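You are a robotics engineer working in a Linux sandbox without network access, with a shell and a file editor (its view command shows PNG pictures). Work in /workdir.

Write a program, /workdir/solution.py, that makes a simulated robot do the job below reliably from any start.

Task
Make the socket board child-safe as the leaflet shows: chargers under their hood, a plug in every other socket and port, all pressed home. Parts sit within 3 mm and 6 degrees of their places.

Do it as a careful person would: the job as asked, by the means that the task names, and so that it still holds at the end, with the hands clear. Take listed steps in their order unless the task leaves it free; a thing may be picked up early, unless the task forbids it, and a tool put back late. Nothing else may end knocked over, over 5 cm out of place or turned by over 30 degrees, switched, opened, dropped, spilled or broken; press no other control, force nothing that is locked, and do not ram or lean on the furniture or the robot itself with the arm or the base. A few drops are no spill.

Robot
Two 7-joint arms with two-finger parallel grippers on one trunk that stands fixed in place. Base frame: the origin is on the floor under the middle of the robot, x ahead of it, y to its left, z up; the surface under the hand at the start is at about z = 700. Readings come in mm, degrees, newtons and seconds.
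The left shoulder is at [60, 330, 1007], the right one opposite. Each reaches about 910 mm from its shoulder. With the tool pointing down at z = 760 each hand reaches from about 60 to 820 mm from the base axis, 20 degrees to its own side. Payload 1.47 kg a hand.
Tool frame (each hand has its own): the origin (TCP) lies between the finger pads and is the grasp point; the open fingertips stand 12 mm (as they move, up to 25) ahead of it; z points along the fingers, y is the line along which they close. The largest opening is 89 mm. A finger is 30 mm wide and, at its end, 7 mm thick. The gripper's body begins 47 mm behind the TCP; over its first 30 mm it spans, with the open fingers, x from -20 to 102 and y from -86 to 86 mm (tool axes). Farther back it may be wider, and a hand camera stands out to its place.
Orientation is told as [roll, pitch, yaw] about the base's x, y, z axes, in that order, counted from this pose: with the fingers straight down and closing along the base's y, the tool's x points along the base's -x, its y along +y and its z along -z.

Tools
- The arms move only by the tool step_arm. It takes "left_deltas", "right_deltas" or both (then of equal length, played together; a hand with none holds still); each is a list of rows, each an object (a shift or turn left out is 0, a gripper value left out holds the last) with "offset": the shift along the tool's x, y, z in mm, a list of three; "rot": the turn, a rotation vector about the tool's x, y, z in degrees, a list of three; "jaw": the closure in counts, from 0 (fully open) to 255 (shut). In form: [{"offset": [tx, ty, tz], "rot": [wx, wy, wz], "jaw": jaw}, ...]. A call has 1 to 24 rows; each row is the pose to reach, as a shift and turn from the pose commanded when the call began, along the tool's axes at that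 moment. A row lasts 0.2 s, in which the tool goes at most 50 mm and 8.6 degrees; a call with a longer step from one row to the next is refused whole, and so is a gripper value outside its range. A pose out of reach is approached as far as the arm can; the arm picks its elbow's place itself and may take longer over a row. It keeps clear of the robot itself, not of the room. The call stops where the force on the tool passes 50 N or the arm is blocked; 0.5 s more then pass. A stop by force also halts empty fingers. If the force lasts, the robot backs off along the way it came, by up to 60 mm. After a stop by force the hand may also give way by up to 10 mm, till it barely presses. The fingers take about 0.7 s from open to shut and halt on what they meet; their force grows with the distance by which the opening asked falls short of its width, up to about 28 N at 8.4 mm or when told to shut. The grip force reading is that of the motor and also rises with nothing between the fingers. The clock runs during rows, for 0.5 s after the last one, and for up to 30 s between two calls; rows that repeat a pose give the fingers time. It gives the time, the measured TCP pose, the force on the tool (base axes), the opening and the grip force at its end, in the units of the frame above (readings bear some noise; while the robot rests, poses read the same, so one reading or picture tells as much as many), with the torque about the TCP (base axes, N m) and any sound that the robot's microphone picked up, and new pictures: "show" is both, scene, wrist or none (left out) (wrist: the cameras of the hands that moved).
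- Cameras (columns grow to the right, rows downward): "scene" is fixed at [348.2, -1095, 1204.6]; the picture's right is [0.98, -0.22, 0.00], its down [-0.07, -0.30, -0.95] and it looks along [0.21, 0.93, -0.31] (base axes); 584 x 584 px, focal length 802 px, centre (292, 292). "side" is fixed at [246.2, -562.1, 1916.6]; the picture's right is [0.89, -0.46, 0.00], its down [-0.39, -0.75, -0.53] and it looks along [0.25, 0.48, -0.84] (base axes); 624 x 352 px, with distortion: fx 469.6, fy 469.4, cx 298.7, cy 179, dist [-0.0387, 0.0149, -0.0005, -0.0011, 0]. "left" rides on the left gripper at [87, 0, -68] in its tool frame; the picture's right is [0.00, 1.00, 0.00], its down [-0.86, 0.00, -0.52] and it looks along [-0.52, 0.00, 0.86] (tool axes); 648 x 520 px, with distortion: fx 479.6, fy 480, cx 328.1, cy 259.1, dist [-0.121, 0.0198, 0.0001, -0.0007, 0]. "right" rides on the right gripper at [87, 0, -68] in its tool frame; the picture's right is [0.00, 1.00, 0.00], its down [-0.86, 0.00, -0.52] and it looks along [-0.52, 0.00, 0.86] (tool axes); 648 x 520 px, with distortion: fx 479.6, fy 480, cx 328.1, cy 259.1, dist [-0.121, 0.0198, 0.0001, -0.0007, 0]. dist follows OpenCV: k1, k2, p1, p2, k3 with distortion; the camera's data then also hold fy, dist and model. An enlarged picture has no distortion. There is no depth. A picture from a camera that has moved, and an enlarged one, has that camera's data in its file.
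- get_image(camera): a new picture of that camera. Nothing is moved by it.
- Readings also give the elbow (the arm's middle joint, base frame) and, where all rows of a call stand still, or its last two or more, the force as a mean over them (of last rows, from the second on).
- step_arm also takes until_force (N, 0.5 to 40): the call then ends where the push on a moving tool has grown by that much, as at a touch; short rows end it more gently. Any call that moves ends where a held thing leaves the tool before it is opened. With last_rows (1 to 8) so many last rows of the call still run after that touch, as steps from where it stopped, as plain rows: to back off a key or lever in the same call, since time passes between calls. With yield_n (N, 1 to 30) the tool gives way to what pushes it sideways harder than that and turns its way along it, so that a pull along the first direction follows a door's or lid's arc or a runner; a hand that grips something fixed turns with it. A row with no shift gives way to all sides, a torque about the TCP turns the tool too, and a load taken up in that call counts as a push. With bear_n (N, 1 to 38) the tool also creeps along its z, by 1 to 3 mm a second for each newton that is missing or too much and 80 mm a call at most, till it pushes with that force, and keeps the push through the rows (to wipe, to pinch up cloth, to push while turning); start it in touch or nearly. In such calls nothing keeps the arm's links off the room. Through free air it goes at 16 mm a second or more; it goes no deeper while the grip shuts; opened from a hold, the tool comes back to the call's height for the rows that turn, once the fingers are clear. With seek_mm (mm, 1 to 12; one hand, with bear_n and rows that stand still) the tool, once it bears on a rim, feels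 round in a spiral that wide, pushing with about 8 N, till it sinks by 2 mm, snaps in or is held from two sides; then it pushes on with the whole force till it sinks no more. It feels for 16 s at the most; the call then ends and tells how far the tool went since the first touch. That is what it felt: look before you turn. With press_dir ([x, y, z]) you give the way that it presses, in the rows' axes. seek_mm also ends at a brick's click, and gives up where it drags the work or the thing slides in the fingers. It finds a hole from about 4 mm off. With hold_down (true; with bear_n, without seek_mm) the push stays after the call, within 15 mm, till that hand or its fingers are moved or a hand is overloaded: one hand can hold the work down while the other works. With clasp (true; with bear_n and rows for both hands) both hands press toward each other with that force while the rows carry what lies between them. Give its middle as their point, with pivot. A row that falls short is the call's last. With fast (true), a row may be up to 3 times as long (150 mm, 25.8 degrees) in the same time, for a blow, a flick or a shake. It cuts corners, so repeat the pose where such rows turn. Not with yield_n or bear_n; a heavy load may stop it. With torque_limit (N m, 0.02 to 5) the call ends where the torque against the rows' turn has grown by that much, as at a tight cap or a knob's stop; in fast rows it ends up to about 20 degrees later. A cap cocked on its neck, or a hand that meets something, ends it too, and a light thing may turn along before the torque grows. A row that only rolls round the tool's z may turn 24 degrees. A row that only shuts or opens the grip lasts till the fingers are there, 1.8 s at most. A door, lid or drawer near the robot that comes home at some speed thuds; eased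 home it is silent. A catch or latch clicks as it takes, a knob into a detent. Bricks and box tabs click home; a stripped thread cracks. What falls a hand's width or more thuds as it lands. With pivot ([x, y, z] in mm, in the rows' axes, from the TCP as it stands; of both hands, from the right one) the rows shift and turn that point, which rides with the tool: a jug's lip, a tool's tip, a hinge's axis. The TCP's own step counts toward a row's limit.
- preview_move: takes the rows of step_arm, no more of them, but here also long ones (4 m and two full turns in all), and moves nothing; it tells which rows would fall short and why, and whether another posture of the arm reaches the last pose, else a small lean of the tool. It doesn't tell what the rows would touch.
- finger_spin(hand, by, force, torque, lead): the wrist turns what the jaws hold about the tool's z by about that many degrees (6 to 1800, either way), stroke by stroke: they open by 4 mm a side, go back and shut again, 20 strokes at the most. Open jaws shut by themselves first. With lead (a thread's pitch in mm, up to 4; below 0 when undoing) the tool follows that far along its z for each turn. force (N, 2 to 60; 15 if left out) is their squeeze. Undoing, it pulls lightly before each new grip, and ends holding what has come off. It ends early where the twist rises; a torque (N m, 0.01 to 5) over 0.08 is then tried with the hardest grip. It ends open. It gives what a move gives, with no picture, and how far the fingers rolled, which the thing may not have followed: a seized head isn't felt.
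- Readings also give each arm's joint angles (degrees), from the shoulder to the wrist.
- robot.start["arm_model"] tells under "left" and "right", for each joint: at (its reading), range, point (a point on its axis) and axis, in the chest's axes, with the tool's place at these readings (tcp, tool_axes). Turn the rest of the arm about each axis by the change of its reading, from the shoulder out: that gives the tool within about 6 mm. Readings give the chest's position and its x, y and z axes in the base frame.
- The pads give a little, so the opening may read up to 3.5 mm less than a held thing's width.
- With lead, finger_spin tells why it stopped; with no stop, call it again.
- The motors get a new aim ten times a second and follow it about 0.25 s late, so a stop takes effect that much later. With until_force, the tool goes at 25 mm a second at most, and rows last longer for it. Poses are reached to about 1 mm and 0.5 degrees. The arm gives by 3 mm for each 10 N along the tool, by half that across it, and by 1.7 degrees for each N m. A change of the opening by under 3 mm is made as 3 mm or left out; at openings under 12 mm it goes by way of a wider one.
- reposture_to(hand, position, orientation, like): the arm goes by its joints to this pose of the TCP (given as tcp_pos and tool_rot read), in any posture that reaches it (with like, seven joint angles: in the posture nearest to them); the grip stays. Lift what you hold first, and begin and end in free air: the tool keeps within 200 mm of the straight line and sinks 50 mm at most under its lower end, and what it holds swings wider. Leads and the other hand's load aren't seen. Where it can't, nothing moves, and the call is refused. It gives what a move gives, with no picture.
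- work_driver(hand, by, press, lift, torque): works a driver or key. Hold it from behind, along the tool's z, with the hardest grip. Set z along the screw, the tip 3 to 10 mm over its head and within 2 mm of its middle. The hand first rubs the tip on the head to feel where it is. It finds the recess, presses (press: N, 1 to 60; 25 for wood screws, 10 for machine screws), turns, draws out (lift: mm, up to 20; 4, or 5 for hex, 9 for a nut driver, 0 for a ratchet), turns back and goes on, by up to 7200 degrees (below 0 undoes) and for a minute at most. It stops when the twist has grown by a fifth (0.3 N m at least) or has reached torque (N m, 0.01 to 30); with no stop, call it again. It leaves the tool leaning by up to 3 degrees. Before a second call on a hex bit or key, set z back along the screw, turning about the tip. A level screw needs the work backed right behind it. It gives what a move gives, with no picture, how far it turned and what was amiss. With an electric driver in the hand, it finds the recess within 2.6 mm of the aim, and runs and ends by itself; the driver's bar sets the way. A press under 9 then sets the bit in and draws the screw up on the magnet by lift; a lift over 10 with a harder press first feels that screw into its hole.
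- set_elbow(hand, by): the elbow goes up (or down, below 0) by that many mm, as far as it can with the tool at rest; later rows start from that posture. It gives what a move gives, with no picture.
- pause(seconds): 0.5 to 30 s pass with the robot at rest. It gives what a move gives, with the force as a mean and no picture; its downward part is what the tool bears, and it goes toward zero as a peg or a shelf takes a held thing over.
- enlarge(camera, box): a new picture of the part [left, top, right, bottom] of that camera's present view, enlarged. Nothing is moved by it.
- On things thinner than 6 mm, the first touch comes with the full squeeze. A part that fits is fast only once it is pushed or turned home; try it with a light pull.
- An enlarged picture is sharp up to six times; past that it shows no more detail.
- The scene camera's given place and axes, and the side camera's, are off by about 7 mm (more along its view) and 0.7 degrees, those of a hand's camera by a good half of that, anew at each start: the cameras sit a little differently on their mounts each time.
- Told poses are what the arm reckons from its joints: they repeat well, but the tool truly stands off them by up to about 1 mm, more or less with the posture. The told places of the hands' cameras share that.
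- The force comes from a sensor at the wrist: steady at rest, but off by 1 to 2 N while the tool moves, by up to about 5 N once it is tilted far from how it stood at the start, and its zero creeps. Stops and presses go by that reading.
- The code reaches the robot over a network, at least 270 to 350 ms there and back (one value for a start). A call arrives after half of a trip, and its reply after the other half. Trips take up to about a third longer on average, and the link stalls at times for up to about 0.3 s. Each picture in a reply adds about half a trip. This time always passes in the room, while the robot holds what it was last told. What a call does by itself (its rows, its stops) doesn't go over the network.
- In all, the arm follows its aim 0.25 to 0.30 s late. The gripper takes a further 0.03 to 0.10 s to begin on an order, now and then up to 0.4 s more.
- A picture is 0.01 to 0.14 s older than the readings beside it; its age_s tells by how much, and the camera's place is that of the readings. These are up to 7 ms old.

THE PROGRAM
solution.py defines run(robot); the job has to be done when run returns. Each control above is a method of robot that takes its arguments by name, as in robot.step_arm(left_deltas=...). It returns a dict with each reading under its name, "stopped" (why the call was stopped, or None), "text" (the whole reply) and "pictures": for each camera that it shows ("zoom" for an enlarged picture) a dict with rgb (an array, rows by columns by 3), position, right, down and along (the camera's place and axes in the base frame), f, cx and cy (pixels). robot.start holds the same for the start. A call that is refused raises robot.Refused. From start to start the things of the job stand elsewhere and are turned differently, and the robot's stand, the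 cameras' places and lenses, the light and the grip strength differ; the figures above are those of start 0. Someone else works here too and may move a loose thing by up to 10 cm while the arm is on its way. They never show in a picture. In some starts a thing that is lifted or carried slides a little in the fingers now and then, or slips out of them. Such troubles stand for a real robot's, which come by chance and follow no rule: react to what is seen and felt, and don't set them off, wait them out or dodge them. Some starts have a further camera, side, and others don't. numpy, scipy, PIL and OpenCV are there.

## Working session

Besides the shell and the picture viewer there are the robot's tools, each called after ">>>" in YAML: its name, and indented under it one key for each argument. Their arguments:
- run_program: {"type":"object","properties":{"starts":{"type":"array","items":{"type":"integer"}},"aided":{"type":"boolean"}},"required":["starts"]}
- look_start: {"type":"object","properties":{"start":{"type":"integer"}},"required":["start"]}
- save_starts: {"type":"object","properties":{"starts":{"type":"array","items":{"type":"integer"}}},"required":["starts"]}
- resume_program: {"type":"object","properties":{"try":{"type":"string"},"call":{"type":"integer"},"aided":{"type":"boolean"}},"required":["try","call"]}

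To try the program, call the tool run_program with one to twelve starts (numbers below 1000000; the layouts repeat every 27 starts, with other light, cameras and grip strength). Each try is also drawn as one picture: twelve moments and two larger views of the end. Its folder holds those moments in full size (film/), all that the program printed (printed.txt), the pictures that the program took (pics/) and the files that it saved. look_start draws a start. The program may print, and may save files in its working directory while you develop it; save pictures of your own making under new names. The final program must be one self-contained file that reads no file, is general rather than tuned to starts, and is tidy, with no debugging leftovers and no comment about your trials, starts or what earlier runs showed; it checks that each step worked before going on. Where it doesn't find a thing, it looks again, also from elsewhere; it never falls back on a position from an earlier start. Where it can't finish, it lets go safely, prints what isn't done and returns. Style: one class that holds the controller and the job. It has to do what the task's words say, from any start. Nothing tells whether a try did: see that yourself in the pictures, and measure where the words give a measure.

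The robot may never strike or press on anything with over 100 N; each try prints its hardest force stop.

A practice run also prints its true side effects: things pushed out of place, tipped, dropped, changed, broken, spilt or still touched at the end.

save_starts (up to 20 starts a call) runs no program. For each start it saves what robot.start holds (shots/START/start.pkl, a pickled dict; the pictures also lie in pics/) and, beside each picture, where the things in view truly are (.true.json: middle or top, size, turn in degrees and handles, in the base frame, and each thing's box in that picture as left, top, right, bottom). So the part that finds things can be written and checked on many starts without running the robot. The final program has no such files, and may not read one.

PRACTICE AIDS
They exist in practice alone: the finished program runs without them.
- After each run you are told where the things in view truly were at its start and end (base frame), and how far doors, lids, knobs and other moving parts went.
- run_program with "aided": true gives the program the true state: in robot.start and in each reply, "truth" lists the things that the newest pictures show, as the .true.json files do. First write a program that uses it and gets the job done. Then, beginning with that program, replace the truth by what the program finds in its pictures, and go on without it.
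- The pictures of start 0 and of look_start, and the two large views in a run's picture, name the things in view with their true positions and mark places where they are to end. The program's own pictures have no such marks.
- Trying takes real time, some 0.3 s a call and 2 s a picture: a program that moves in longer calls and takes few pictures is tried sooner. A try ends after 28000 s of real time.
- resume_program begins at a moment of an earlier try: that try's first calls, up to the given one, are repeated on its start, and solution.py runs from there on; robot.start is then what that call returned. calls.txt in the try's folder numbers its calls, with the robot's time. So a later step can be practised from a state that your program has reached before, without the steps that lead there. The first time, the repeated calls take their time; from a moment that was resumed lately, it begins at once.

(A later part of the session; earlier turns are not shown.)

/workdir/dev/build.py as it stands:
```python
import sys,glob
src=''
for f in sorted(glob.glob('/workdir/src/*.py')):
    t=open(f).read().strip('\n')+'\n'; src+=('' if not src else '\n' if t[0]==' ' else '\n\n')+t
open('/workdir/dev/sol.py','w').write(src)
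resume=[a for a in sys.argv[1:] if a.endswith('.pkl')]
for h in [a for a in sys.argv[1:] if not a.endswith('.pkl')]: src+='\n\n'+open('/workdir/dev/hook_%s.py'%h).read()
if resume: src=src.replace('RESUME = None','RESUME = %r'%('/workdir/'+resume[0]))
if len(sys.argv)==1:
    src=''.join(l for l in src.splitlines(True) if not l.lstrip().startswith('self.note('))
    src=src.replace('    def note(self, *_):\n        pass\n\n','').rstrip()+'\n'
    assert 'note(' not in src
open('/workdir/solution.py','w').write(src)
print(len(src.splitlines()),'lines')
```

View /workdir/dev/m1.png

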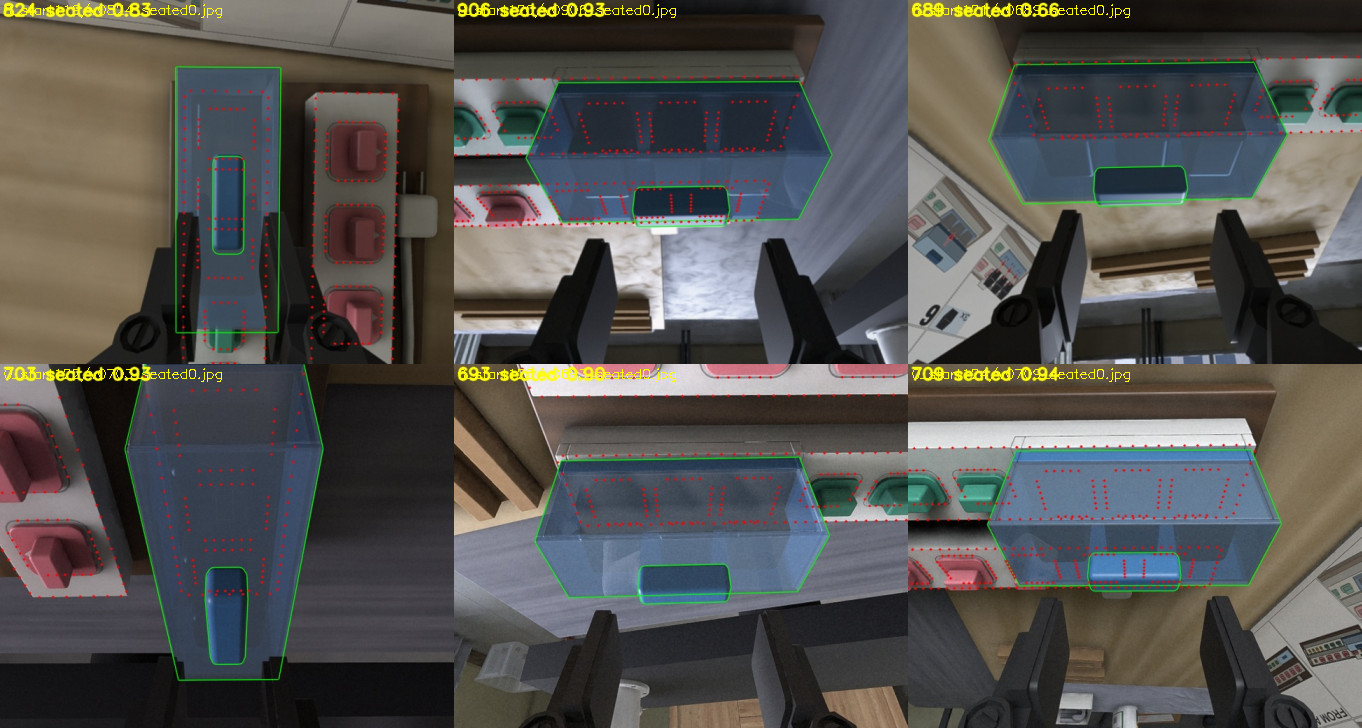

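```bash
cd /workdir && python dev/build.py && python -m py_compile solution.py && awk 'length>120' solution.py | wc -l && sed -n 1,400p solution.py
```

```text
2145 lines
0
"""Makes the socket board child-safe: safety plugs, port plugs, chargers, then the hood.

Lengths are in mm, forces in N; poses are 4 x 4 matrices in the base frame unless named otherwise.
"""
import itertools
from contextlib import suppress
from functools import lru_cache
from types import SimpleNamespace

import cv2
import numpy as np
from scipy.ndimage import maximum_filter1d
from scipy.optimize import least_squares
from scipy.spatial import ConvexHull
from scipy.spatial.transform import Rotation, Slerp

# ---------------------------------------------------------------- poses

UP = np.array([0.0, 0.0, 1.0])
FINGERS_DOWN = np.diag([-1.0, 1.0, -1.0])


def unit(v):
    return v / (np.linalg.norm(v, axis=-1, keepdims=True) + 1e-12)


def wrap(degrees):
    return (degrees + 180.0) % 360.0 - 180.0


def turn(rotvec):
    """Rotation matrices of rotation vectors given in degrees."""
    return Rotation.from_rotvec(np.array(rotvec, float), degrees=True).as_matrix()


def rotvec_of(rotation):
    return Rotation.from_matrix(rotation).as_rotvec(degrees=True)


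def about(axis, degrees):
    """Rotation matrices about the coordinate axis with this index."""
    angle = np.radians(degrees)
    i, j = (axis + 1) % 3, (axis + 2) % 3
    out = np.zeros(np.shape(angle) + (3, 3))
    out[..., axis, axis] = 1.0
    out[..., i, i] = out[..., j, j] = np.cos(angle)
    out[..., j, i] = np.sin(angle)
    out[..., i, j] = -np.sin(angle)
    return out


def pose(position=(0, 0, 0), rotation=np.eye(3)):
    position = np.asarray(position, float)
    out = np.zeros(np.broadcast_shapes(position.shape[:-1], rotation.shape[:-2]) + (4, 4))
    out[..., :3, :3], out[..., :3, 3], out[..., 3, 3] = rotation, position, 1.0
    return out


def inverse(frame):
    rotation = np.swapaxes(frame[..., :3, :3], -1, -2)
    return pose(-np.einsum("...ij,...j->...i", rotation, frame[..., :3, 3]), rotation)


def apply(frame, points):
    """Points (n, 3) carried by one pose, or by each of many."""
    return np.asarray(points, float) @ np.swapaxes(frame[..., :3, :3], -1, -2) + frame[..., None, :3, 3]


def shifted(frame, offset):
    out = frame.copy()
    out[..., :3, 3] += offset
    return out


def apart(a, b):
    """Distance and angle between two poses."""
    return np.linalg.norm(a[:3, 3] - b[:3, 3]), np.linalg.norm(rotvec_of(a[:3, :3].T @ b[:3, :3]))


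def angle_between(a, b):
    return np.degrees(np.arccos(np.clip(np.sum(unit(a) * unit(b), -1), -1.0, 1.0)))


def swing(start, end):
    """Rotation vector of the shortest turn from one direction to another."""
    axis = np.cross(start, end)
    if np.linalg.norm(axis) < 1e-9:
        axis = np.cross(start, [1.0, 0.0, 0.0])
    return unit(axis) * angle_between(start, end)


def lattice(*axes):
    return np.stack(np.meshgrid(*axes, indexing="ij"), -1).reshape(-1, len(axes)).astype(float)


# ---------------------------------------------------------------- the arm

UPPER_ARM = np.array([52.5, 0.0, 293.0])
FOREARM = np.array([-77.5, 0.0, 342.5])
WRIST_TO_TCP = np.array([-76.0, 0.0, 246.8])
FLANGE = np.diag([-1.0, -1.0, 1.0])
EASY_STRETCH, FULL_STRETCH, AWKWARD = 615.0, 646.5, 7.0


def arm_of(start, hand):
    """Shoulder, joint signs and joint ranges of one arm."""
    model = start["arm_model"][hand]
    side = np.sign(model["axis"][0][2])
    return SimpleNamespace(shoulder=np.add(start["chest position"], model["point"][0]),
                           signs=np.array([side, 1, side, 1, side, 1, side]), ranges=np.array(model["range"]))


def stretch(arm, tools):
    """Least distance from shoulder to wrist that these tool poses need."""
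    axis = tools[..., :3, 2]
    flange = tools[..., :3, 3] - WRIST_TO_TCP[2] * axis - arm.shoulder
    along = np.sum(flange * axis, -1)
    across = np.sqrt(np.maximum(np.sum(flange * flange, -1) - along ** 2, 0.0))
    return np.hypot(across + WRIST_TO_TCP[0], along)


def posture(arm, tool):
    """The easiest elbow-up joint angles for a tool pose and their cost, or None if there are none."""
    q7 = np.arange(-168.0, 169.0, 3.0)
    hand = tool[:3, :3] @ FLANGE @ about(2, -q7)
    wrist = tool[:3, 3] - hand @ WRIST_TO_TCP - arm.shoulder
    span = np.linalg.norm(wrist, axis=1)
    upper, fore = np.linalg.norm(UPPER_ARM), np.linalg.norm(FOREARM)
    bend = np.arccos(np.clip((span ** 2 - upper ** 2 - fore ** 2) / (2 * upper * fore), -1, 1))
    q4 = np.degrees(bend) + angle_between(UPPER_ARM, FOREARM)
    in_forearm = about(1, -q4) @ UPPER_ARM + FOREARM
    in_hand = np.einsum("nji,nj->ni", hand, wrist)
    ratio = in_forearm[:, 2] / np.hypot(in_hand[:, 0], in_hand[:, 2])
    best = None
    for wrist_side, shoulder_side in itertools.product((1, -1), repeat=2):
        q6 = wrap(np.degrees(wrist_side * np.arccos(np.clip(ratio, -1, 1))
                             - np.arctan2(in_hand[:, 0], in_hand[:, 2])))
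        bent = np.einsum("nij,nj->ni", about(1, q6), in_hand)
        q5 = wrap(np.degrees(np.arctan2(0.0, in_forearm[:, 0]) - np.arctan2(bent[:, 1], bent[:, 0])))
        top = hand @ about(1, -q6) @ about(2, -q5) @ about(1, -q4)
        q1 = np.degrees(np.arctan2(shoulder_side * top[:, 1, 2], shoulder_side * top[:, 0, 2]))
        q2 = shoulder_side * np.degrees(np.arccos(np.clip(top[:, 2, 2], -1, 1)))
        q3 = np.degrees(np.arctan2(shoulder_side * top[:, 2, 1], -shoulder_side * top[:, 2, 0]))
        joints = np.stack([q1, q2, q3, q4, q5, q6, q7], 1) * arm.signs
        free = ((joints > arm.ranges[:, 0] + 5) & (joints < arm.ranges[:, 1] - 5)).all(1)
        normal = top[:, :, 1]
        lean = angle_between(normal, np.cross(UP, wrist))
        cost = ((lean / 30) ** 2 + (q5 / 70) ** 2 + (q3 / 120) ** 2 + (np.maximum(abs(q7) - 145, 0) / 15) ** 2
                + np.maximum(span - EASY_STRETCH, 0) / 10 + np.maximum(q6 - 120, 0) / 15 + AWKWARD * (q6 < 12))
        cost[~free | (span > FULL_STRETCH) | (abs(ratio) > 1) | (lean > 50) | (abs(q5) > 105) | (q6 < -25)] = np.inf
        i = np.argmin(cost)
        if np.isfinite(cost[i]) and (best is None or cost[i] < best.cost):
            best = SimpleNamespace(joints=joints[i], cost=cost[i], lean=lean[i])
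    return best


def elbow_lean(arm, joints):
    """How far the plane of the arm leans from the upright at these joint angles."""
    q1, q2, q3, q4 = (joints * arm.signs)[:4]
    top = about(2, q1) @ about(1, q2) @ about(2, q3)
    return angle_between(top[:, 1], np.cross(UP, top @ (UPPER_ARM + about(1, q4) @ FOREARM)))


def lean_and_spin(rotation):
    """A tool's orientation as a lean from straight down, after a spin about the vertical."""
    lean = swing(-UP, rotation[:, 2])
    upright = turn(-lean) @ rotation @ FINGERS_DOWN
    return lean, np.degrees(np.arctan2(upright[1, 0], upright[0, 0]))


def tool_rotation(lean, spin):
    return turn(lean) @ about(2, spin) @ FINGERS_DOWN


# ---------------------------------------------------------------- the gripper

FULL_GAP = 88.8
FINGER_HALF, FINGER_THICK, PAD_LENGTH = 15.3, 7.0, 38.0
CAMERA_MOUNT = pose([87.0, 0.0, -68.0], about(1, -31.14) @ about(2, 90.0))


def tip_reach(gap):
    """How far the fingertips stand ahead of the TCP."""
    return np.sqrt(55.0 ** 2 - (gap / 2 - 8.5) ** 2) - 29.6


def finger_boxes(gap):
    """Opposite corners of the pads, their backs and the knuckles, in the tool frame."""
    tip, inner = tip_reach(gap), gap / 2
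    one = np.array([[[-FINGER_HALF, inner, tip - 40], [FINGER_HALF, inner + FINGER_THICK, tip]],
                    [[-8.5, inner + FINGER_THICK, tip - 40], [8.5, inner + 14, tip - 8.5]],
                    [[-14.0, inner + 1, tip - 62], [14.0, inner + 21, tip - 40]]])
    return np.concatenate([one, one * [1, -1, 1]])


def box_corners(low, high):
    return lattice(*zip(low, high))


def box_edges(low, high, step):
    """Points along the edges of a box."""
    ticks = [np.linspace(a, b, int(np.ceil(abs(b - a) / step)) + 1) for a, b in zip(low, high)]
    points = lattice(*ticks)
    return points[(np.isclose(points, low) | np.isclose(points, high)).sum(1) >= 2]


@lru_cache(maxsize=None)
def finger_points(gap):
    """Outline of the front ends of both fingers."""
    boxes = finger_boxes(gap)[[0, 1, 3, 4]]
    return np.vstack([box_edges(*box, 7.7 if i % 2 else 5.2) for i, box in enumerate(boxes)])


@lru_cache(maxsize=None)
def body_points(gap):
    """Outline of the knuckles, the gripper's body, its camera and the wrist."""
    tip, inner = tip_reach(gap), gap / 2
    knuckles = [box_edges(*box, 15.0) for box in finger_boxes(gap)[[2, 5]]]
    links = lattice([-7, 7], [-0.39 * gap - 52, 0.39 * gap + 52], [tip - 66, tip - 82])
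    housing = [box_edges([-25, -51, -60], [25, 51, -46], 17.0), box_edges([-37, -48, -153], [37, 48, -125], 30.0),
               box_edges([-57, -18, -119], [-30, 18, -82], 13.0)]
    camera = apply(CAMERA_MOUNT, box_edges([-20, -15, -27], [20, 15, 0], 14.0))
    rings = [apply(pose([0, 0, z], about(2, np.arange(0, 360, 45))), [[40, 0, 0]])[:, 0] for z in (-180, -230, -285)]
    return np.vstack(knuckles + [links, [[0, inner + 33, tip - 55], [0, -inner - 33, tip - 55]]]
                     + housing + [camera] + rings)


# ---------------------------------------------------------------- the things of the job

def block(size, centre, corner=0.0, edge=0.0):
    """A convex piece: a box with rounded upright corners and rounded rims."""
    half = np.array(size) / 2
    points = []
    for quarter, arc, rim, side in lattice(range(4), np.linspace(0, 90, 5), (0, 45, 90), (-1, 1)):
        heading, rim = np.radians(quarter * 90 + arc), np.radians(rim)
        middle = np.radians(quarter * 90 + 45)
        flat = np.sign([np.cos(middle), np.sin(middle)]) * (half[:2] - corner)
        flat += (corner - edge + edge * np.cos(rim)) * np.array([np.cos(heading), np.sin(heading)])
        points.append([*flat, side * (half[2] - edge + edge * np.sin(rim))])
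    return SimpleNamespace(frame=pose(centre), half=half, round=corner, edge=edge, pin=False,
                           points=np.unique(np.round(points, 4), axis=0) + centre)


def blade(size, x, y, yaw=0.0, taper=(0.35, 0.8, 2.0)):
    """A convex piece: a flat pin with a tapered tip that hangs under the seating plane."""
    half = np.array(size) / 2
    frame = pose([x, y, -half[2]], about(2, yaw))
    shank = box_corners(-half + [0, 0, taper[2]], half)
    tip = box_corners(-half + [taper[0], taper[1], 0], half * [1, 1, -1] - [taper[0], taper[1], 0])
    return SimpleNamespace(frame=frame, half=half, pin=True, points=apply(frame, np.vstack([shank, tip])))


def rectangle(x, y, z, width, height, corner, step=4.0):
    """Points and outward normals along the straight sides of a level, rounded rectangle."""
    half, points, normals = (width / 2, height / 2), [], []
    for axis, sign in itertools.product((0, 1), (-1, 1)):
        run = half[1 - axis] - corner
        for along in np.linspace(-run, run, max(3, int(2 * run / step) + 1)):
            point, normal = np.array([x, y, z], float), np.zeros(3)
            point[axis] += sign * half[axis]
            point[1 - axis] += along
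            normal[axis] = sign
            points.append(point)
            normals.append(normal)
    return np.array(points), np.array(normals)


def resting_ways(pieces, middle):
    """The ways a part can lie on a level surface: its rotation, its height and how far it may rock."""
    points = np.vstack([piece.points for piece in pieces])
    ways = []
    for plane in np.unique(np.round(ConvexHull(points).equations, 3), axis=0):
        rotation = turn(swing(unit(plane[:3]), -UP))
        placed = (points - middle) @ rotation.T
        depth = -placed[:, 2].min()
        feet = cv2.convexHull(placed[placed[:, 2] < 0.25 - depth, :2].astype(np.float32))
        margin = cv2.pointPolygonTest(feet, (0.0, 0.0), True) if len(feet) > 2 else -1.0
        if margin > 1.0:
            ways.append(SimpleNamespace(rotation=rotation, height=depth - (rotation @ middle)[2],
                                        rock=np.degrees(np.arctan2(margin, depth)), depth=depth))
    kept = []
    for way in sorted(ways, key=lambda way: (round(way.depth, 1), -way.rock)):
        if all(angle_between(way.rotation[2], other.rotation[2]) > 12 for other in kept):
            kept.append(way)
    return kept


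def part(name, pieces, seats, grips, entry, press, mark=None, outlet=None):
    """A kind of part. Its frame lies where it meets the board, with z up when it is seated.

    grips lists (piece, closing axis, whether it can be pressed home so); entry is the height at which it
    begins to engage, press the force that seats it. A keyed plug has a mark; a charger has an outlet and bare pins.
    """
    volumes = [np.prod(piece.half) for piece in pieces]
    middle = np.average([piece.frame[:3, 3] for piece in pieces], axis=0, weights=volumes)
    points = np.vstack([piece.points for piece in pieces])
    return SimpleNamespace(name=name, pieces=pieces, seats=[pose(seat) for seat in seats], grips=grips, entry=entry,
                           press=press, mark=mark, outlet=outlet, middle=middle, points=points,
                           shadow=ConvexHull(points).area / 4.4,
                           coloured=[piece for piece in pieces if not (outlet and piece.pin)],
                           radius=np.linalg.norm(points - middle, axis=1).max(), top=points[:, 2].max(),
                           twins=[pose()] if mark is not None else [pose(), pose(rotation=about(2, 180))],
                           ways=resting_ways(pieces, middle))


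def bare_body(kind):
    """A kind as it shows when its pins are hidden in the board."""
    return SimpleNamespace(**{**vars(kind), "coloured": [piece for piece in kind.pieces if not piece.pin]})


def middle_of(kind, frame):
    return apply(frame, kind.middle[None])[..., 0, :]


def placed(kind, rotation, middle):
    """The pose of a part that has this rotation and its middle here."""
    return pose(middle - rotation @ kind.middle, rotation)


def turn_between(kind, a, b):
    """The angle between two poses of a part, whichever of its like ends is taken."""
    return min(apart(a @ twin, b)[1] for twin in kind.twins)


STRIP_Y, STRIP_SIZE, BOARD_HEIGHT, PAD_HEIGHT, CHANNEL_DEPTH = 44.0, (399.0, 56.0), 41.5, 8.0, 29.5
HOOD_WALL = 3.0

THREE_PIN = part(
    "three-pin plug",
    [block((24, 12, 14), (0, 0, 10), 2.0, 2.0), block((36, 36, 3), (0, 0, 1.5), 6.0, 1.0),
     blade((1.5, 6.3, 17), 0, 6.1), blade((1.5, 6.3, 17), -6.8, -6.15, -30), blade((1.5, 6.3, 17), 6.8, -6.15, 30)],
    seats=[(-160 + 56 * i, STRIP_Y, 0) for i in range(6)],
    grips=[(0, 1, True), (0, 0, True), (1, 0, False), (1, 1, False)], entry=17.0, press=35.0,
    mark=np.array([[-4.0, 9.0, 3.1], [4.0, 9.0, 3.1], [0.0, 16.0, 3.1]]))
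TWO_PIN = part(
    "two-pin plug",
    [block((20, 12, 14), (0, 0, 10), 2.0, 2.0), block((30, 22, 3), (0, 0, 1.5), 6.0, 1.0),
     blade((1.5, 6.3, 16), -6.3, 0), blade((1.5, 6.3, 16), 6.3, 0)],
    seats=[(-40 + 42 * i, -STRIP_Y, 0) for i in range(3)],
    grips=[(0, 1, True), (0, 0, True), (1, 0, False), (1, 1, False)], entry=16.0, press=35.0)
PORT_PLUG = part(
    "port plug",
    [block((13, 18, 15), (0, 0, 7.5), 2.0, 2.0), blade((4.5, 12, 9), 0, 0, taper=(0.5, 0.5, 1.0))],
    seats=[(88 + 30 * i, -STRIP_Y, 0) for i in range(4)],
    grips=[(0, 1, True), (0, 0, True), (0, 2, False)], entry=9.0, press=28.0)
CHARGER = part(
    "charger",
    [block((28, 34, 40), (0, 0, 20), 4.0, 4.0), blade((1.5, 6.3, 16), -6.3, 0), blade((1.5, 6.3, 16), 6.3, 0)],
    seats=[(-170 + 39 * i, -STRIP_Y, PAD_HEIGHT) for i in range(3)],
    grips=[(0, 1, True), (0, 0, True)], entry=16.0, press=35.0, outlet=rectangle(0, 0, 40, 12.1, 5.2, 1.0, 1.4))
HOOD = part(
    "hood",
    [block((44, 14, 16), (0, 0, 64.6), 3.0, 3.0), block((131, 51, 56.6), (0, 0, 28.3), 0.5, 0.5)],
    seats=[(-132, -STRIP_Y, 0)],
    grips=[(0, 1, True), (0, 0, True), (1, 1, True), (1, 2, False)], entry=PAD_HEIGHT, press=35.0)
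LEAFLET_ORDER = (THREE_PIN, TWO_PIN, PORT_PLUG, CHARGER, HOOD)

# The two strips, the chargers' pad, the switch, the base, the mains plug and the two runs of its cord.
BOARD_PIECES = [block((*STRIP_SIZE, 30), (0, STRIP_Y, -15)), block((*STRIP_SIZE, 30), (0, -STRIP_Y, -15)),
                block((123, 43, PAD_HEIGHT), (-132, -STRIP_Y, PAD_HEIGHT / 2)), block((24, 26, 8), (172, STRIP_Y, 4)),
                block((432, 202, 12), (1, 11, -CHANNEL_DEPTH - 6)), block((50, 34, 30), (-122, 92, -15)),
                block((320, 36, 8), (55, 90, -25)), block((14, 150, 14), (208, 31, -20))]


def board_lines():
    """The printed outlines round the sockets (dark or light lines) and the strips' rims (shade 0)."""
    printed = [(THREE_PIN, 39.7, 39.7, 8, -1), (TWO_PIN, 32.3, 26.7, 6, -1), (PORT_PLUG, 15.2, 22.8, 4, -1),
               (CHARGER, 32.2, 35.8, 7, 1)]
    runs = [(*rectangle(*seat[:3, 3], width, height, corner), shade)
            for kind, width, height, corner, shade in printed for seat in kind.seats]
    runs += [(*rectangle(0, y, 0, *STRIP_SIZE, 4, 7.0), 0) for y in (STRIP_Y, -STRIP_Y)]
    return SimpleNamespace(points=np.vstack([run[0] for run in runs]), normals=np.vstack([run[1] for run in runs]),
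                           shade=np.concatenate([np.full(len(run[0]), run[2]) for run in runs]))


BOARD_LINES = board_lines()
LEAFLET_WIDTH, LEAFLET_SLOPE = 425.0, np.array([150.0, 0.0, 265.0])
TABLE_LEVEL, MAT_HEIGHT, RACK_HEIGHT, RAIL_WIDTH = 700.0, 15.0, 20.0, 12.0
CELL, MAP_CORNER, MAP_SIZE = 2.0, np.array([50.0, -900.0]), np.array([1300.0, 1800.0])


# ---------------------------------------------------------------- pictures

def told_frame(picture):
    """The camera's pose as the robot reckons it; its axes are right, down and along."""
    axes = np.column_stack([picture["right"], picture["down"], picture["along"]])
    return pose(picture["position"], Rotation.from_matrix(axes).as_matrix())


def view_of(picture, hand, told_mount, gap):
    """A picture freed of distortion, with the pose and the opening of the hand that took it."""
    rgb = picture["rgb"]
    inside = np.ones(rgb.shape[:2], np.uint8)
    lens = np.array([[picture["f"], 0, picture["cx"]], [0, picture.get("fy", picture["f"]), picture["cy"]], [0, 0, 1]])
    ideal = lens.copy()
    ideal[1, 1] = picture["f"]
    if "dist" in picture:
        ideal[:2, 2] += 20
        size = (rgb.shape[1] + 40, rgb.shape[0] + 40)
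        maps = cv2.initUndistortRectifyMap(lens, np.array(picture["dist"]), None, ideal, size, cv2.CV_32FC1)
```

```bash
cd /workdir && sed -n 400,760p solution.py
```

```text
        maps = cv2.initUndistortRectifyMap(lens, np.array(picture["dist"]), None, ideal, size, cv2.CV_32FC1)
        rgb = cv2.remap(rgb, *maps, cv2.INTER_CUBIC, borderMode=cv2.BORDER_REPLICATE)
        inside = cv2.remap(inside, *maps, cv2.INTER_NEAREST)
    return SimpleNamespace(rgb=rgb.astype(np.float32), inside=inside, f=picture["f"], centre=ideal[:2, 2],
                           hand=hand, gap=gap, told_tool=told_frame(picture) @ inverse(told_mount))


def develop(view, mount, bias, white):
    """Gives a view its true camera pose, its colour measures and the mask of what the fingers leave clear."""
    view.tool = shifted(view.told_tool, bias)
    view.camera = view.tool @ mount
    smooth = np.log(cv2.GaussianBlur(view.rgb, (0, 0), 1.0) / np.float32(white) + 4)
    view.red, view.blue = smooth[..., 0] - smooth[..., 1], smooth[..., 2] - smooth[..., 1]
    view.light, view.pale = smooth.mean(2) - np.percentile(smooth[::4, ::4], 70), smooth.min(2)
    view.grey = np.log(cv2.GaussianBlur(view.rgb.mean(2), (0, 0), 0.6) + 4)
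    view.clear = past_fingers(view, view.inside, 0.9)
    return view


def past_fingers(view, mask, margin):
    """A mask of a view, less the fingers and this margin round them."""
    mask = mask.copy()
    for low, high in finger_boxes(view.gap):
        grown = np.sign(high - low) * margin
        paint(mask, view, apply(view.tool, box_corners(low - grown, high + grown)), 0)
    return mask


def project(view, points):
    """Pixels of points in the base frame."""
    local = (points - view.camera[:3, 3]) @ view.camera[:3, :3]
    return view.f * local[..., :2] / np.maximum(local[..., 2:], 1.0) + view.centre


def grain(view, points):
    """The width of a pixel at these points."""
    return np.maximum((points - view.camera[:3, 3]) @ view.camera[:3, 2], 1.0) / view.f


def rays(view, pixels):
    """Directions in the base frame through these pixels, scaled to unit depth."""
    flat = (pixels - view.centre) / view.f
    return np.concatenate([flat, np.ones_like(flat[..., :1])], -1) @ view.camera[:3, :3].T


def on_level(view, pixels, z):
    """Where the rays through these pixels meet a level plane."""
    direction = rays(view, pixels)
    return view.camera[:3, 3] + direction * (z - view.camera[2, 3]) / np.minimum(direction[..., 2:], -0.05)


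def sample(image, pixels, outside=0.0):
    """An image's values at pixels given as a list or as a table."""
    table = np.float32(pixels if pixels.ndim == 3 else pixels[None])
    if not table.size:
        return np.zeros(pixels.shape[:-1], image.dtype)
    values = cv2.remap(image, table, None, cv2.INTER_LINEAR, borderValue=outside)
    return values if pixels.ndim == 3 else values[0]


def fill_hull(canvas, pixels, value):
    hull = cv2.convexHull(np.int32(np.round(np.clip(pixels, -2e4, 2e4) * 8)))
    cv2.fillConvexPoly(canvas, hull, value, shift=3)


def paint(canvas, view, points, value):
    """Fills the outline of a convex thing."""
    fill_hull(canvas, project(view, points), value)


def paint_pieces(canvas, view, pieces, frame, value):
    for piece in pieces:
        paint(canvas, view, apply(frame, piece.points), value)


# ---------------------------------------------------------------- fitting shapes to edges

def match_edges(view, image, frame, points, normals, shade, reach, contrast, clear, backups=()):
    """Finds the edge or line near each model point, across the given direction in the picture.

    shade is 0 where the image falls outward, else the sign of a thin line; a step either way in the backup images
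    counts as a weak fall. Each find is a plane through the camera.
    """
    if not len(points):
        return SimpleNamespace(view=view, points=points, planes=points, tried=0, shade=shade, sigma=np.zeros(0))
    placed = apply(frame, points)
    pixels, width = project(view, placed), grain(view, placed)
    stride = max(1.0, 0.3 / np.median(width)) if shade.any() else 1.0
    count = int(max(2.0, reach / np.median(width) / stride)) + 3
    steps = np.arange(-count, count + 1)
    across = pixels[:, None] + (stride * steps)[:, None] * normals[:, None]
    along = stride * (normals[:, ::-1] * [1, -1])[:, None]

    def filtered(image):
        profile = np.mean([sample(image, across + shift * along) for shift in (-1.5, 0, 1.5)], axis=0)
        line = profile[:, 2:-2] - (profile[:, :-4] + profile[:, 4:]) / 2
        fall = (profile[:, :-4] + profile[:, 1:-3] - profile[:, 3:-1] - profile[:, 4:]) / 2
        return np.where(shade[:, None] == 0, fall, shade[:, None] * line - 0.25 * abs(profile[:, :-4] - profile[:, 4:]))

    response = filtered(image)
    if backups:
        step = np.linalg.norm([filtered(backup) for backup in backups], axis=0)
        response = np.maximum(response, 1.6 * contrast * np.tanh(step / 0.16))
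    usable = cv2.erode(sample(clear, across), np.ones((1, 5)))[:, 2:-2] > 0
    peaks = usable & (response >= maximum_filter1d(response, 3, axis=1))
    strength = np.tanh(response / 1.2) if backups else response
    best = 1 + np.argmax((strength * peaks * np.exp(-0.7 * (steps[2:-2] / count) ** 2))[:, 1:-1], axis=1)
    before, top, after = (response[np.arange(len(best)), best + i] for i in (-1, 0, 1))
    offset = stride * (steps[2:-2][best] + np.clip(0.5 * (after - before) / np.maximum(2 * top - before - after, 1e-6),
                                                   -0.5, 0.5))
    tried = usable[:, count - 2]
    found = tried & peaks[np.arange(len(best)), best] & (top > contrast)
    edge = (pixels + offset[:, None] * normals)[found]
    planes = unit(np.cross(rays(view, edge), rays(view, edge + along[found, 0])))
    return SimpleNamespace(view=view, points=points[found], planes=planes @ view.camera[:3, :3], tried=tried.sum(),
                           shade=shade[found], sigma=0.08 + 0.3 * width[found])


def misfit(match, frame, camera):
    """How far each model point lies from the plane of its edge."""
    return np.sum(apply(inverse(camera) @ frame, match.points) * match.planes, axis=1)


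def agreement(matches, frame):
    """The share of the sought edge points that lie where this pose puts them, and their number."""
    close = sum((abs(misfit(match, frame, match.view.camera)) < 2.5 * match.sigma).sum() for match in matches)
    return close / max(sum(match.tried for match in matches), 1), close


def nudge(vector):
    return pose(vector[:3], turn(vector[3:]))


def settle(frame, matches, reach, expected, basis, spread):
    """The pose that best fits the edges; spread is how far it may stray from the expected one in basis' axes."""
    points = np.vstack([match.points for match in matches])
    planes = np.vstack([match.planes @ match.view.camera[:3, :3].T for match in matches]) @ basis[:3, :3]
    sigma = np.concatenate([match.sigma for match in matches])
    to_basis = inverse(basis)
    for tolerance in (reach, reach / 2, reach / 4):
        error = np.concatenate([misfit(match, frame, match.view.camera) for match in matches])
        slopes = np.hstack([planes, np.radians(np.cross(apply(to_basis @ frame, points), planes))])
        tolerance = np.maximum(tolerance, 1.5 * sigma)
        weight = 0.25 / (tolerance * (1 + (error / tolerance) ** 2)) ** 2
        stray = to_basis @ frame @ inverse(expected) @ basis
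        stray = np.concatenate([stray[:3, 3], rotvec_of(stray[:3, :3])])
        stiffness = 1 / np.square(spread)
        step = np.linalg.solve(slopes.T @ (weight[:, None] * slopes) + np.diag(stiffness),
                               -slopes.T @ (weight * error) - stiffness * stray)
        frame = basis @ nudge(step) @ to_basis @ frame
    return pose(frame[:3, 3], Rotation.from_matrix(frame[:3, :3]).as_matrix())


def picture_normals(view, frame, points, normals):
    """Outward directions in the picture of level model edges."""
    ahead = project(view, apply(frame, points + np.cross(UP, normals))) - project(view, apply(frame, points))
    return unit(ahead[:, ::-1] * [-1, 1])


# ---------------------------------------------------------------- the board

def from_above(view, image, level, cell=CELL):
    """An image laid onto a level plane, on the grid of the map."""
    ticks = np.stack(np.meshgrid(*(np.arange(0, span, cell) for span in MAP_SIZE)), -1) + MAP_CORNER
    return sample(image, project(view, np.dstack([ticks, np.full(ticks.shape[:2], level)])))


def best_match(view, level, images, patterns, yaws):
    """The level pose at which patterns, each a list of (outline, value), best match images of the view."""
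    cell, half, best = 4.0, 60, (-np.inf,)
    images = [from_above(view, np.float32(image * view.clear), level, cell) for image in images]
    for yaw in yaws:
        score = 0.0
        for image, pattern in zip(images, patterns):
            template = np.zeros((2 * half + 1, 2 * half + 1), np.float32)
            for outline, value in pattern:
                fill_hull(template, (outline @ about(2, yaw).T)[:, :2] / cell + half, value)
            score = score + cv2.matchTemplate(image, template, cv2.TM_CCORR)
        _, top, _, place = cv2.minMaxLoc(score)
        best = max(best, (top, yaw, place))
    return pose([*((np.array(best[2]) + half) * cell + MAP_CORNER), level], about(2, best[1])), best[0] * cell ** 2


def guess_board(view, level):
    """The board's rough pose, from its white strips on a dark base and its blue pad."""
    first, second, pad, _, base = (piece.points for piece in BOARD_PIECES[:5])
    pale = np.clip(view.pale - np.percentile(view.pale[view.clear > 0], 93) + 0.6, -0.5, 0.5)
    blue = np.clip(view.blue - view.red - 0.3, -0.3, 0.5)
    patterns = [[(base, -0.85), (first, 1), (second, 1), (pad, -0.3)], [(pad, 1)]]
    return best_match(view, level, [pale, blue], patterns, range(0, 360, 3))[0]


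def match_board(view, frame, reach, clear):
    """Matches the rims of the strips and, once near, the printed outlines."""
    lines = BOARD_LINES
    eye = apply(inverse(frame), view.camera[None, :3, 3])
    turned_away = np.sum((eye - lines.points) * lines.normals, axis=1) < 0
    chosen = np.where(lines.shade == 0, turned_away, reach < 5)
    points, shade = lines.points[chosen], lines.shade[chosen]
    normals = picture_normals(view, frame, points, lines.normals[chosen])
    match = match_edges(view, view.grey, frame, points, normals, shade, reach, np.where(shade == 0, 0.25, 0.02), clear)
    match.sigma[match.shade == 0] += 0.2
    return match


def match_plugs(plugs, frame, reach):
    """Matches the outlines of seated plugs, each given as (kind, seat, view of its colour), as rough board edges."""
    matches = []
    for kind, seat, patch in plugs:
        match = match_outline(bare_body(kind), frame @ seat, patch, reach)
        match.points, match.sigma = apply(seat, match.points), match.sigma + 0.4
        matches.append(match)
    return matches


def fit_board(view, start, spread, clear, plugs, reaches):
    """The board's pose in one view, with the share and the number of the edges that agree, and the printed ones."""
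    frame = start
    for reach in reaches:
        matches = [match_board(view, frame, reach, clear)] + match_plugs(plugs, frame, max(reach, 1.2))
        frame = settle(frame, matches, reach, start, start, spread)
    share, count = agreement(matches, frame)
    return SimpleNamespace(frame=frame, share=share, count=count, lines=matches[0],
                           tried=sum(match.tried for match in matches))


def calibrate(matches, board, mount):
    """The camera's true mount and the board's pose from views of several sides, and how well the worst view agrees."""
    def errors(change):
        frame, camera = board @ nudge(change[:6]), mount @ nudge(change[6:])
        return [misfit(match, frame, match.view.tool @ camera) / (match.sigma + 0.2) for match in matches]

    change = least_squares(lambda change: np.concatenate(errors(change) + [change[6:] / [3, 3, 3, 0.3, 0.3, 0.3]]),
                           np.zeros(12), loss="soft_l1").x
    return mount @ nudge(change[6:]), board @ nudge(change[:6]), min(np.mean(abs(view) < 4) for view in errors(change))


def white_of(view, board):
    """The colour that the camera gives to the white strips."""
    pixels = project(view, apply(board, lattice(np.arange(-60, 150, 3), [-67, -21, 20, 68], [0])))
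    colours = sample(view.rgb, pixels)[sample(view.clear, pixels) > 0]
    white = np.median(colours, axis=0)
    return white / white.mean()


# ---------------------------------------------------------------- loose parts

def likeness(view, kind):
    """How surely each pixel has the colour of this kind: over 1 is sure, under -1 surely not."""
    red, blue, light = view.red, view.blue, view.light
    if kind.name == THREE_PIN.name:
        return (red + np.minimum(blue, 0) - 0.19) / 0.12
    if kind.name == TWO_PIN.name:
        return (-red - 1.3 * abs(blue + 0.12) - 0.12) / 0.18
    if kind.name == PORT_PLUG.name:
        return (-blue - 2 * np.maximum(red - 0.26, 0) + 0.15 * np.clip(light, -1, 0) - 0.62) / 0.14
    if kind.name == CHARGER.name:
        tint = np.minimum(blue - red + 0.2, blue + 0.6 * red + 0.15)
        return np.minimum(tint / 0.13, (-light - 0.3 - 1.5 * np.maximum(blue - red - 0.35, 0)) / 0.2)
    return (blue - red - 0.22) / 0.35


def blobs(view, kind, clear, level):
    """Rough middles of what may be parts of this kind, each with how well it is seen."""
    mask = cv2.morphologyEx(np.uint8(likeness(view, kind) > 0) & clear, cv2.MORPH_OPEN, np.ones((3, 3)))
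    count, labels, stats, centres = cv2.connectedComponentsWithStats(mask)
    found = []
    for label in range(1, count):
        width = grain(view, on_level(view, centres[label], level))
        share = stats[label, cv2.CC_STAT_AREA] * width ** 2 / kind.shadow
        if not 0.3 < share < 3.5:
            continue
        blob = np.uint8(labels == label)
        whole = not (cv2.dilate(blob, np.ones((5, 5))) > clear).any()
        pixels = np.float32(np.argwhere(blob)[:, ::-1])
        stop = (cv2.TERM_CRITERIA_MAX_ITER, 20, 0)
        for centre in cv2.kmeans(pixels, max(1, int(share + 0.3)), None, stop, 2, cv2.KMEANS_PP_CENTERS)[2]:
            place = on_level(view, centre, level)
            found.append((whole - angle_between(view.camera[:3, 3] - place, UP) / 90, place))
    return found


def patch_of(view, kind, clear, middle, width, glare=False):
    """A view cut down to the surroundings of one part, with pixels of this width.

    With glare, any edge may stand for the outline where a glossy face does not show the part's colour.
    """
    half = int((1.25 * kind.radius + 14) / width)
    scale = grain(view, middle) / width
    shift = half - scale * project(view, middle)

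    def cut(image):
        if scale < 0.7:
            image = cv2.GaussianBlur(image, (0, 0), 0.4 / scale)
        return cv2.warpAffine(image, np.column_stack([np.eye(2) * scale, shift]), (2 * half + 1, 2 * half + 1))

    limit = 3.0 if kind.name == HOOD.name else 1.0
    like = cut(np.float32(np.clip(likeness(view, kind), -limit, limit)))
    clear, light = np.uint8(cut(np.float32(clear)) > 0.9), cut(view.light)
    return SimpleNamespace(f=view.f * scale, centre=view.centre * scale + shift, camera=view.camera, tool=view.tool,
                           edges=-light / 0.3 if kind.name == CHARGER.name else like, light=light, clear=clear,
                           evidence=np.clip(like, -1, 1) * clear, width=width, blur=max(scale, 1.0),
                           backups=(light, cut(view.blue - view.red)) if glare else ())


def tinted(view, kind, clear):
    """A whole view as a patch that shows the edges of one kind's colour."""
    return SimpleNamespace(**{**vars(view), "edges": np.float32(np.clip(likeness(view, kind), -1, 1)), "clear": clear,
                              "blur": 1.5, "backups": ()})


def silhouette(kind, frame, patch, pieces=None):
    canvas = np.zeros(patch.clear.shape, np.uint8)
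    paint_pieces(canvas, patch, kind.coloured if pieces is None else pieces, frame, 1)
    return canvas


def match_outline(kind, frame, patch, reach, pins=()):
    """Matches the outline of a part, or only that of its bare pins, against the edges of its colour."""
    points, normals = [], []
    for piece in pins or kind.coloured:
        pixels = project(patch, apply(frame, piece.points))
        ring = cv2.convexHull(np.float32(pixels), returnPoints=False)[:, 0]
        ring = np.append(ring, ring[0])
        sides = np.diff(pixels[ring], axis=0)
        run = np.append(0, np.cumsum(np.linalg.norm(sides, axis=1)))
        stops = np.arange(0, run[-1], 4.0)
        points.append(np.column_stack([np.interp(stops, run, values) for values in piece.points[ring].T]))
        normals.append(unit(sides[np.searchsorted(run, stops, "right") - 1, ::-1] * [1, -1]))
    points, normals = np.vstack(points), np.vstack(normals)
    beyond = project(patch, apply(frame, points))[:, None] + normals[:, None] * np.array([[2.5], [5.0]])
    outer = ~sample(silhouette(kind, frame, patch, [*kind.coloured, *pins]), beyond).any(1)
    return match_edges(patch, patch.edges, frame, points[outer], normals[outer], np.zeros(outer.sum()), reach,
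                       0.55 / patch.blur ** 0.5, patch.clear, patch.backups)


def match_outlet(kind, frame, patches, reach):
    """Matches the light line round a charger's outlet in the patches that look onto it."""
    matches = []
    for patch in patches if kind.outlet else ():
        points, normals = kind.outlet
        if angle_between(patch.camera[:3, 3] - apply(frame, points)[0], frame[:3, 2]) < 72:
            across = picture_normals(patch, frame, points, normals)
            matches.append(match_edges(patch, patch.light, frame, points, across, np.ones(len(points)), reach, 0.05,
                                       patch.clear))
            matches[-1].sigma += 0.08
    return matches


def fit_part(kind, frame, patches, spread, basis=None, reaches=(4, 2.5, 1.5, 0.8, 0.4)):
    """The part's pose that best fits its outlines, and the share of them that agrees."""
    expected = frame
    basis = pose(middle_of(kind, frame)) if basis is None else basis
    for reach in reaches:
        matches = [match_outline(kind, frame, patch, reach) for patch in patches]
        matches += match_outlet(kind, frame, patches, min(reach, 2))
        frame = settle(frame, matches, reach, expected, basis, spread)
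    return frame, agreement(matches, frame)[0]


def colour_round(kind, frame, patch):
```

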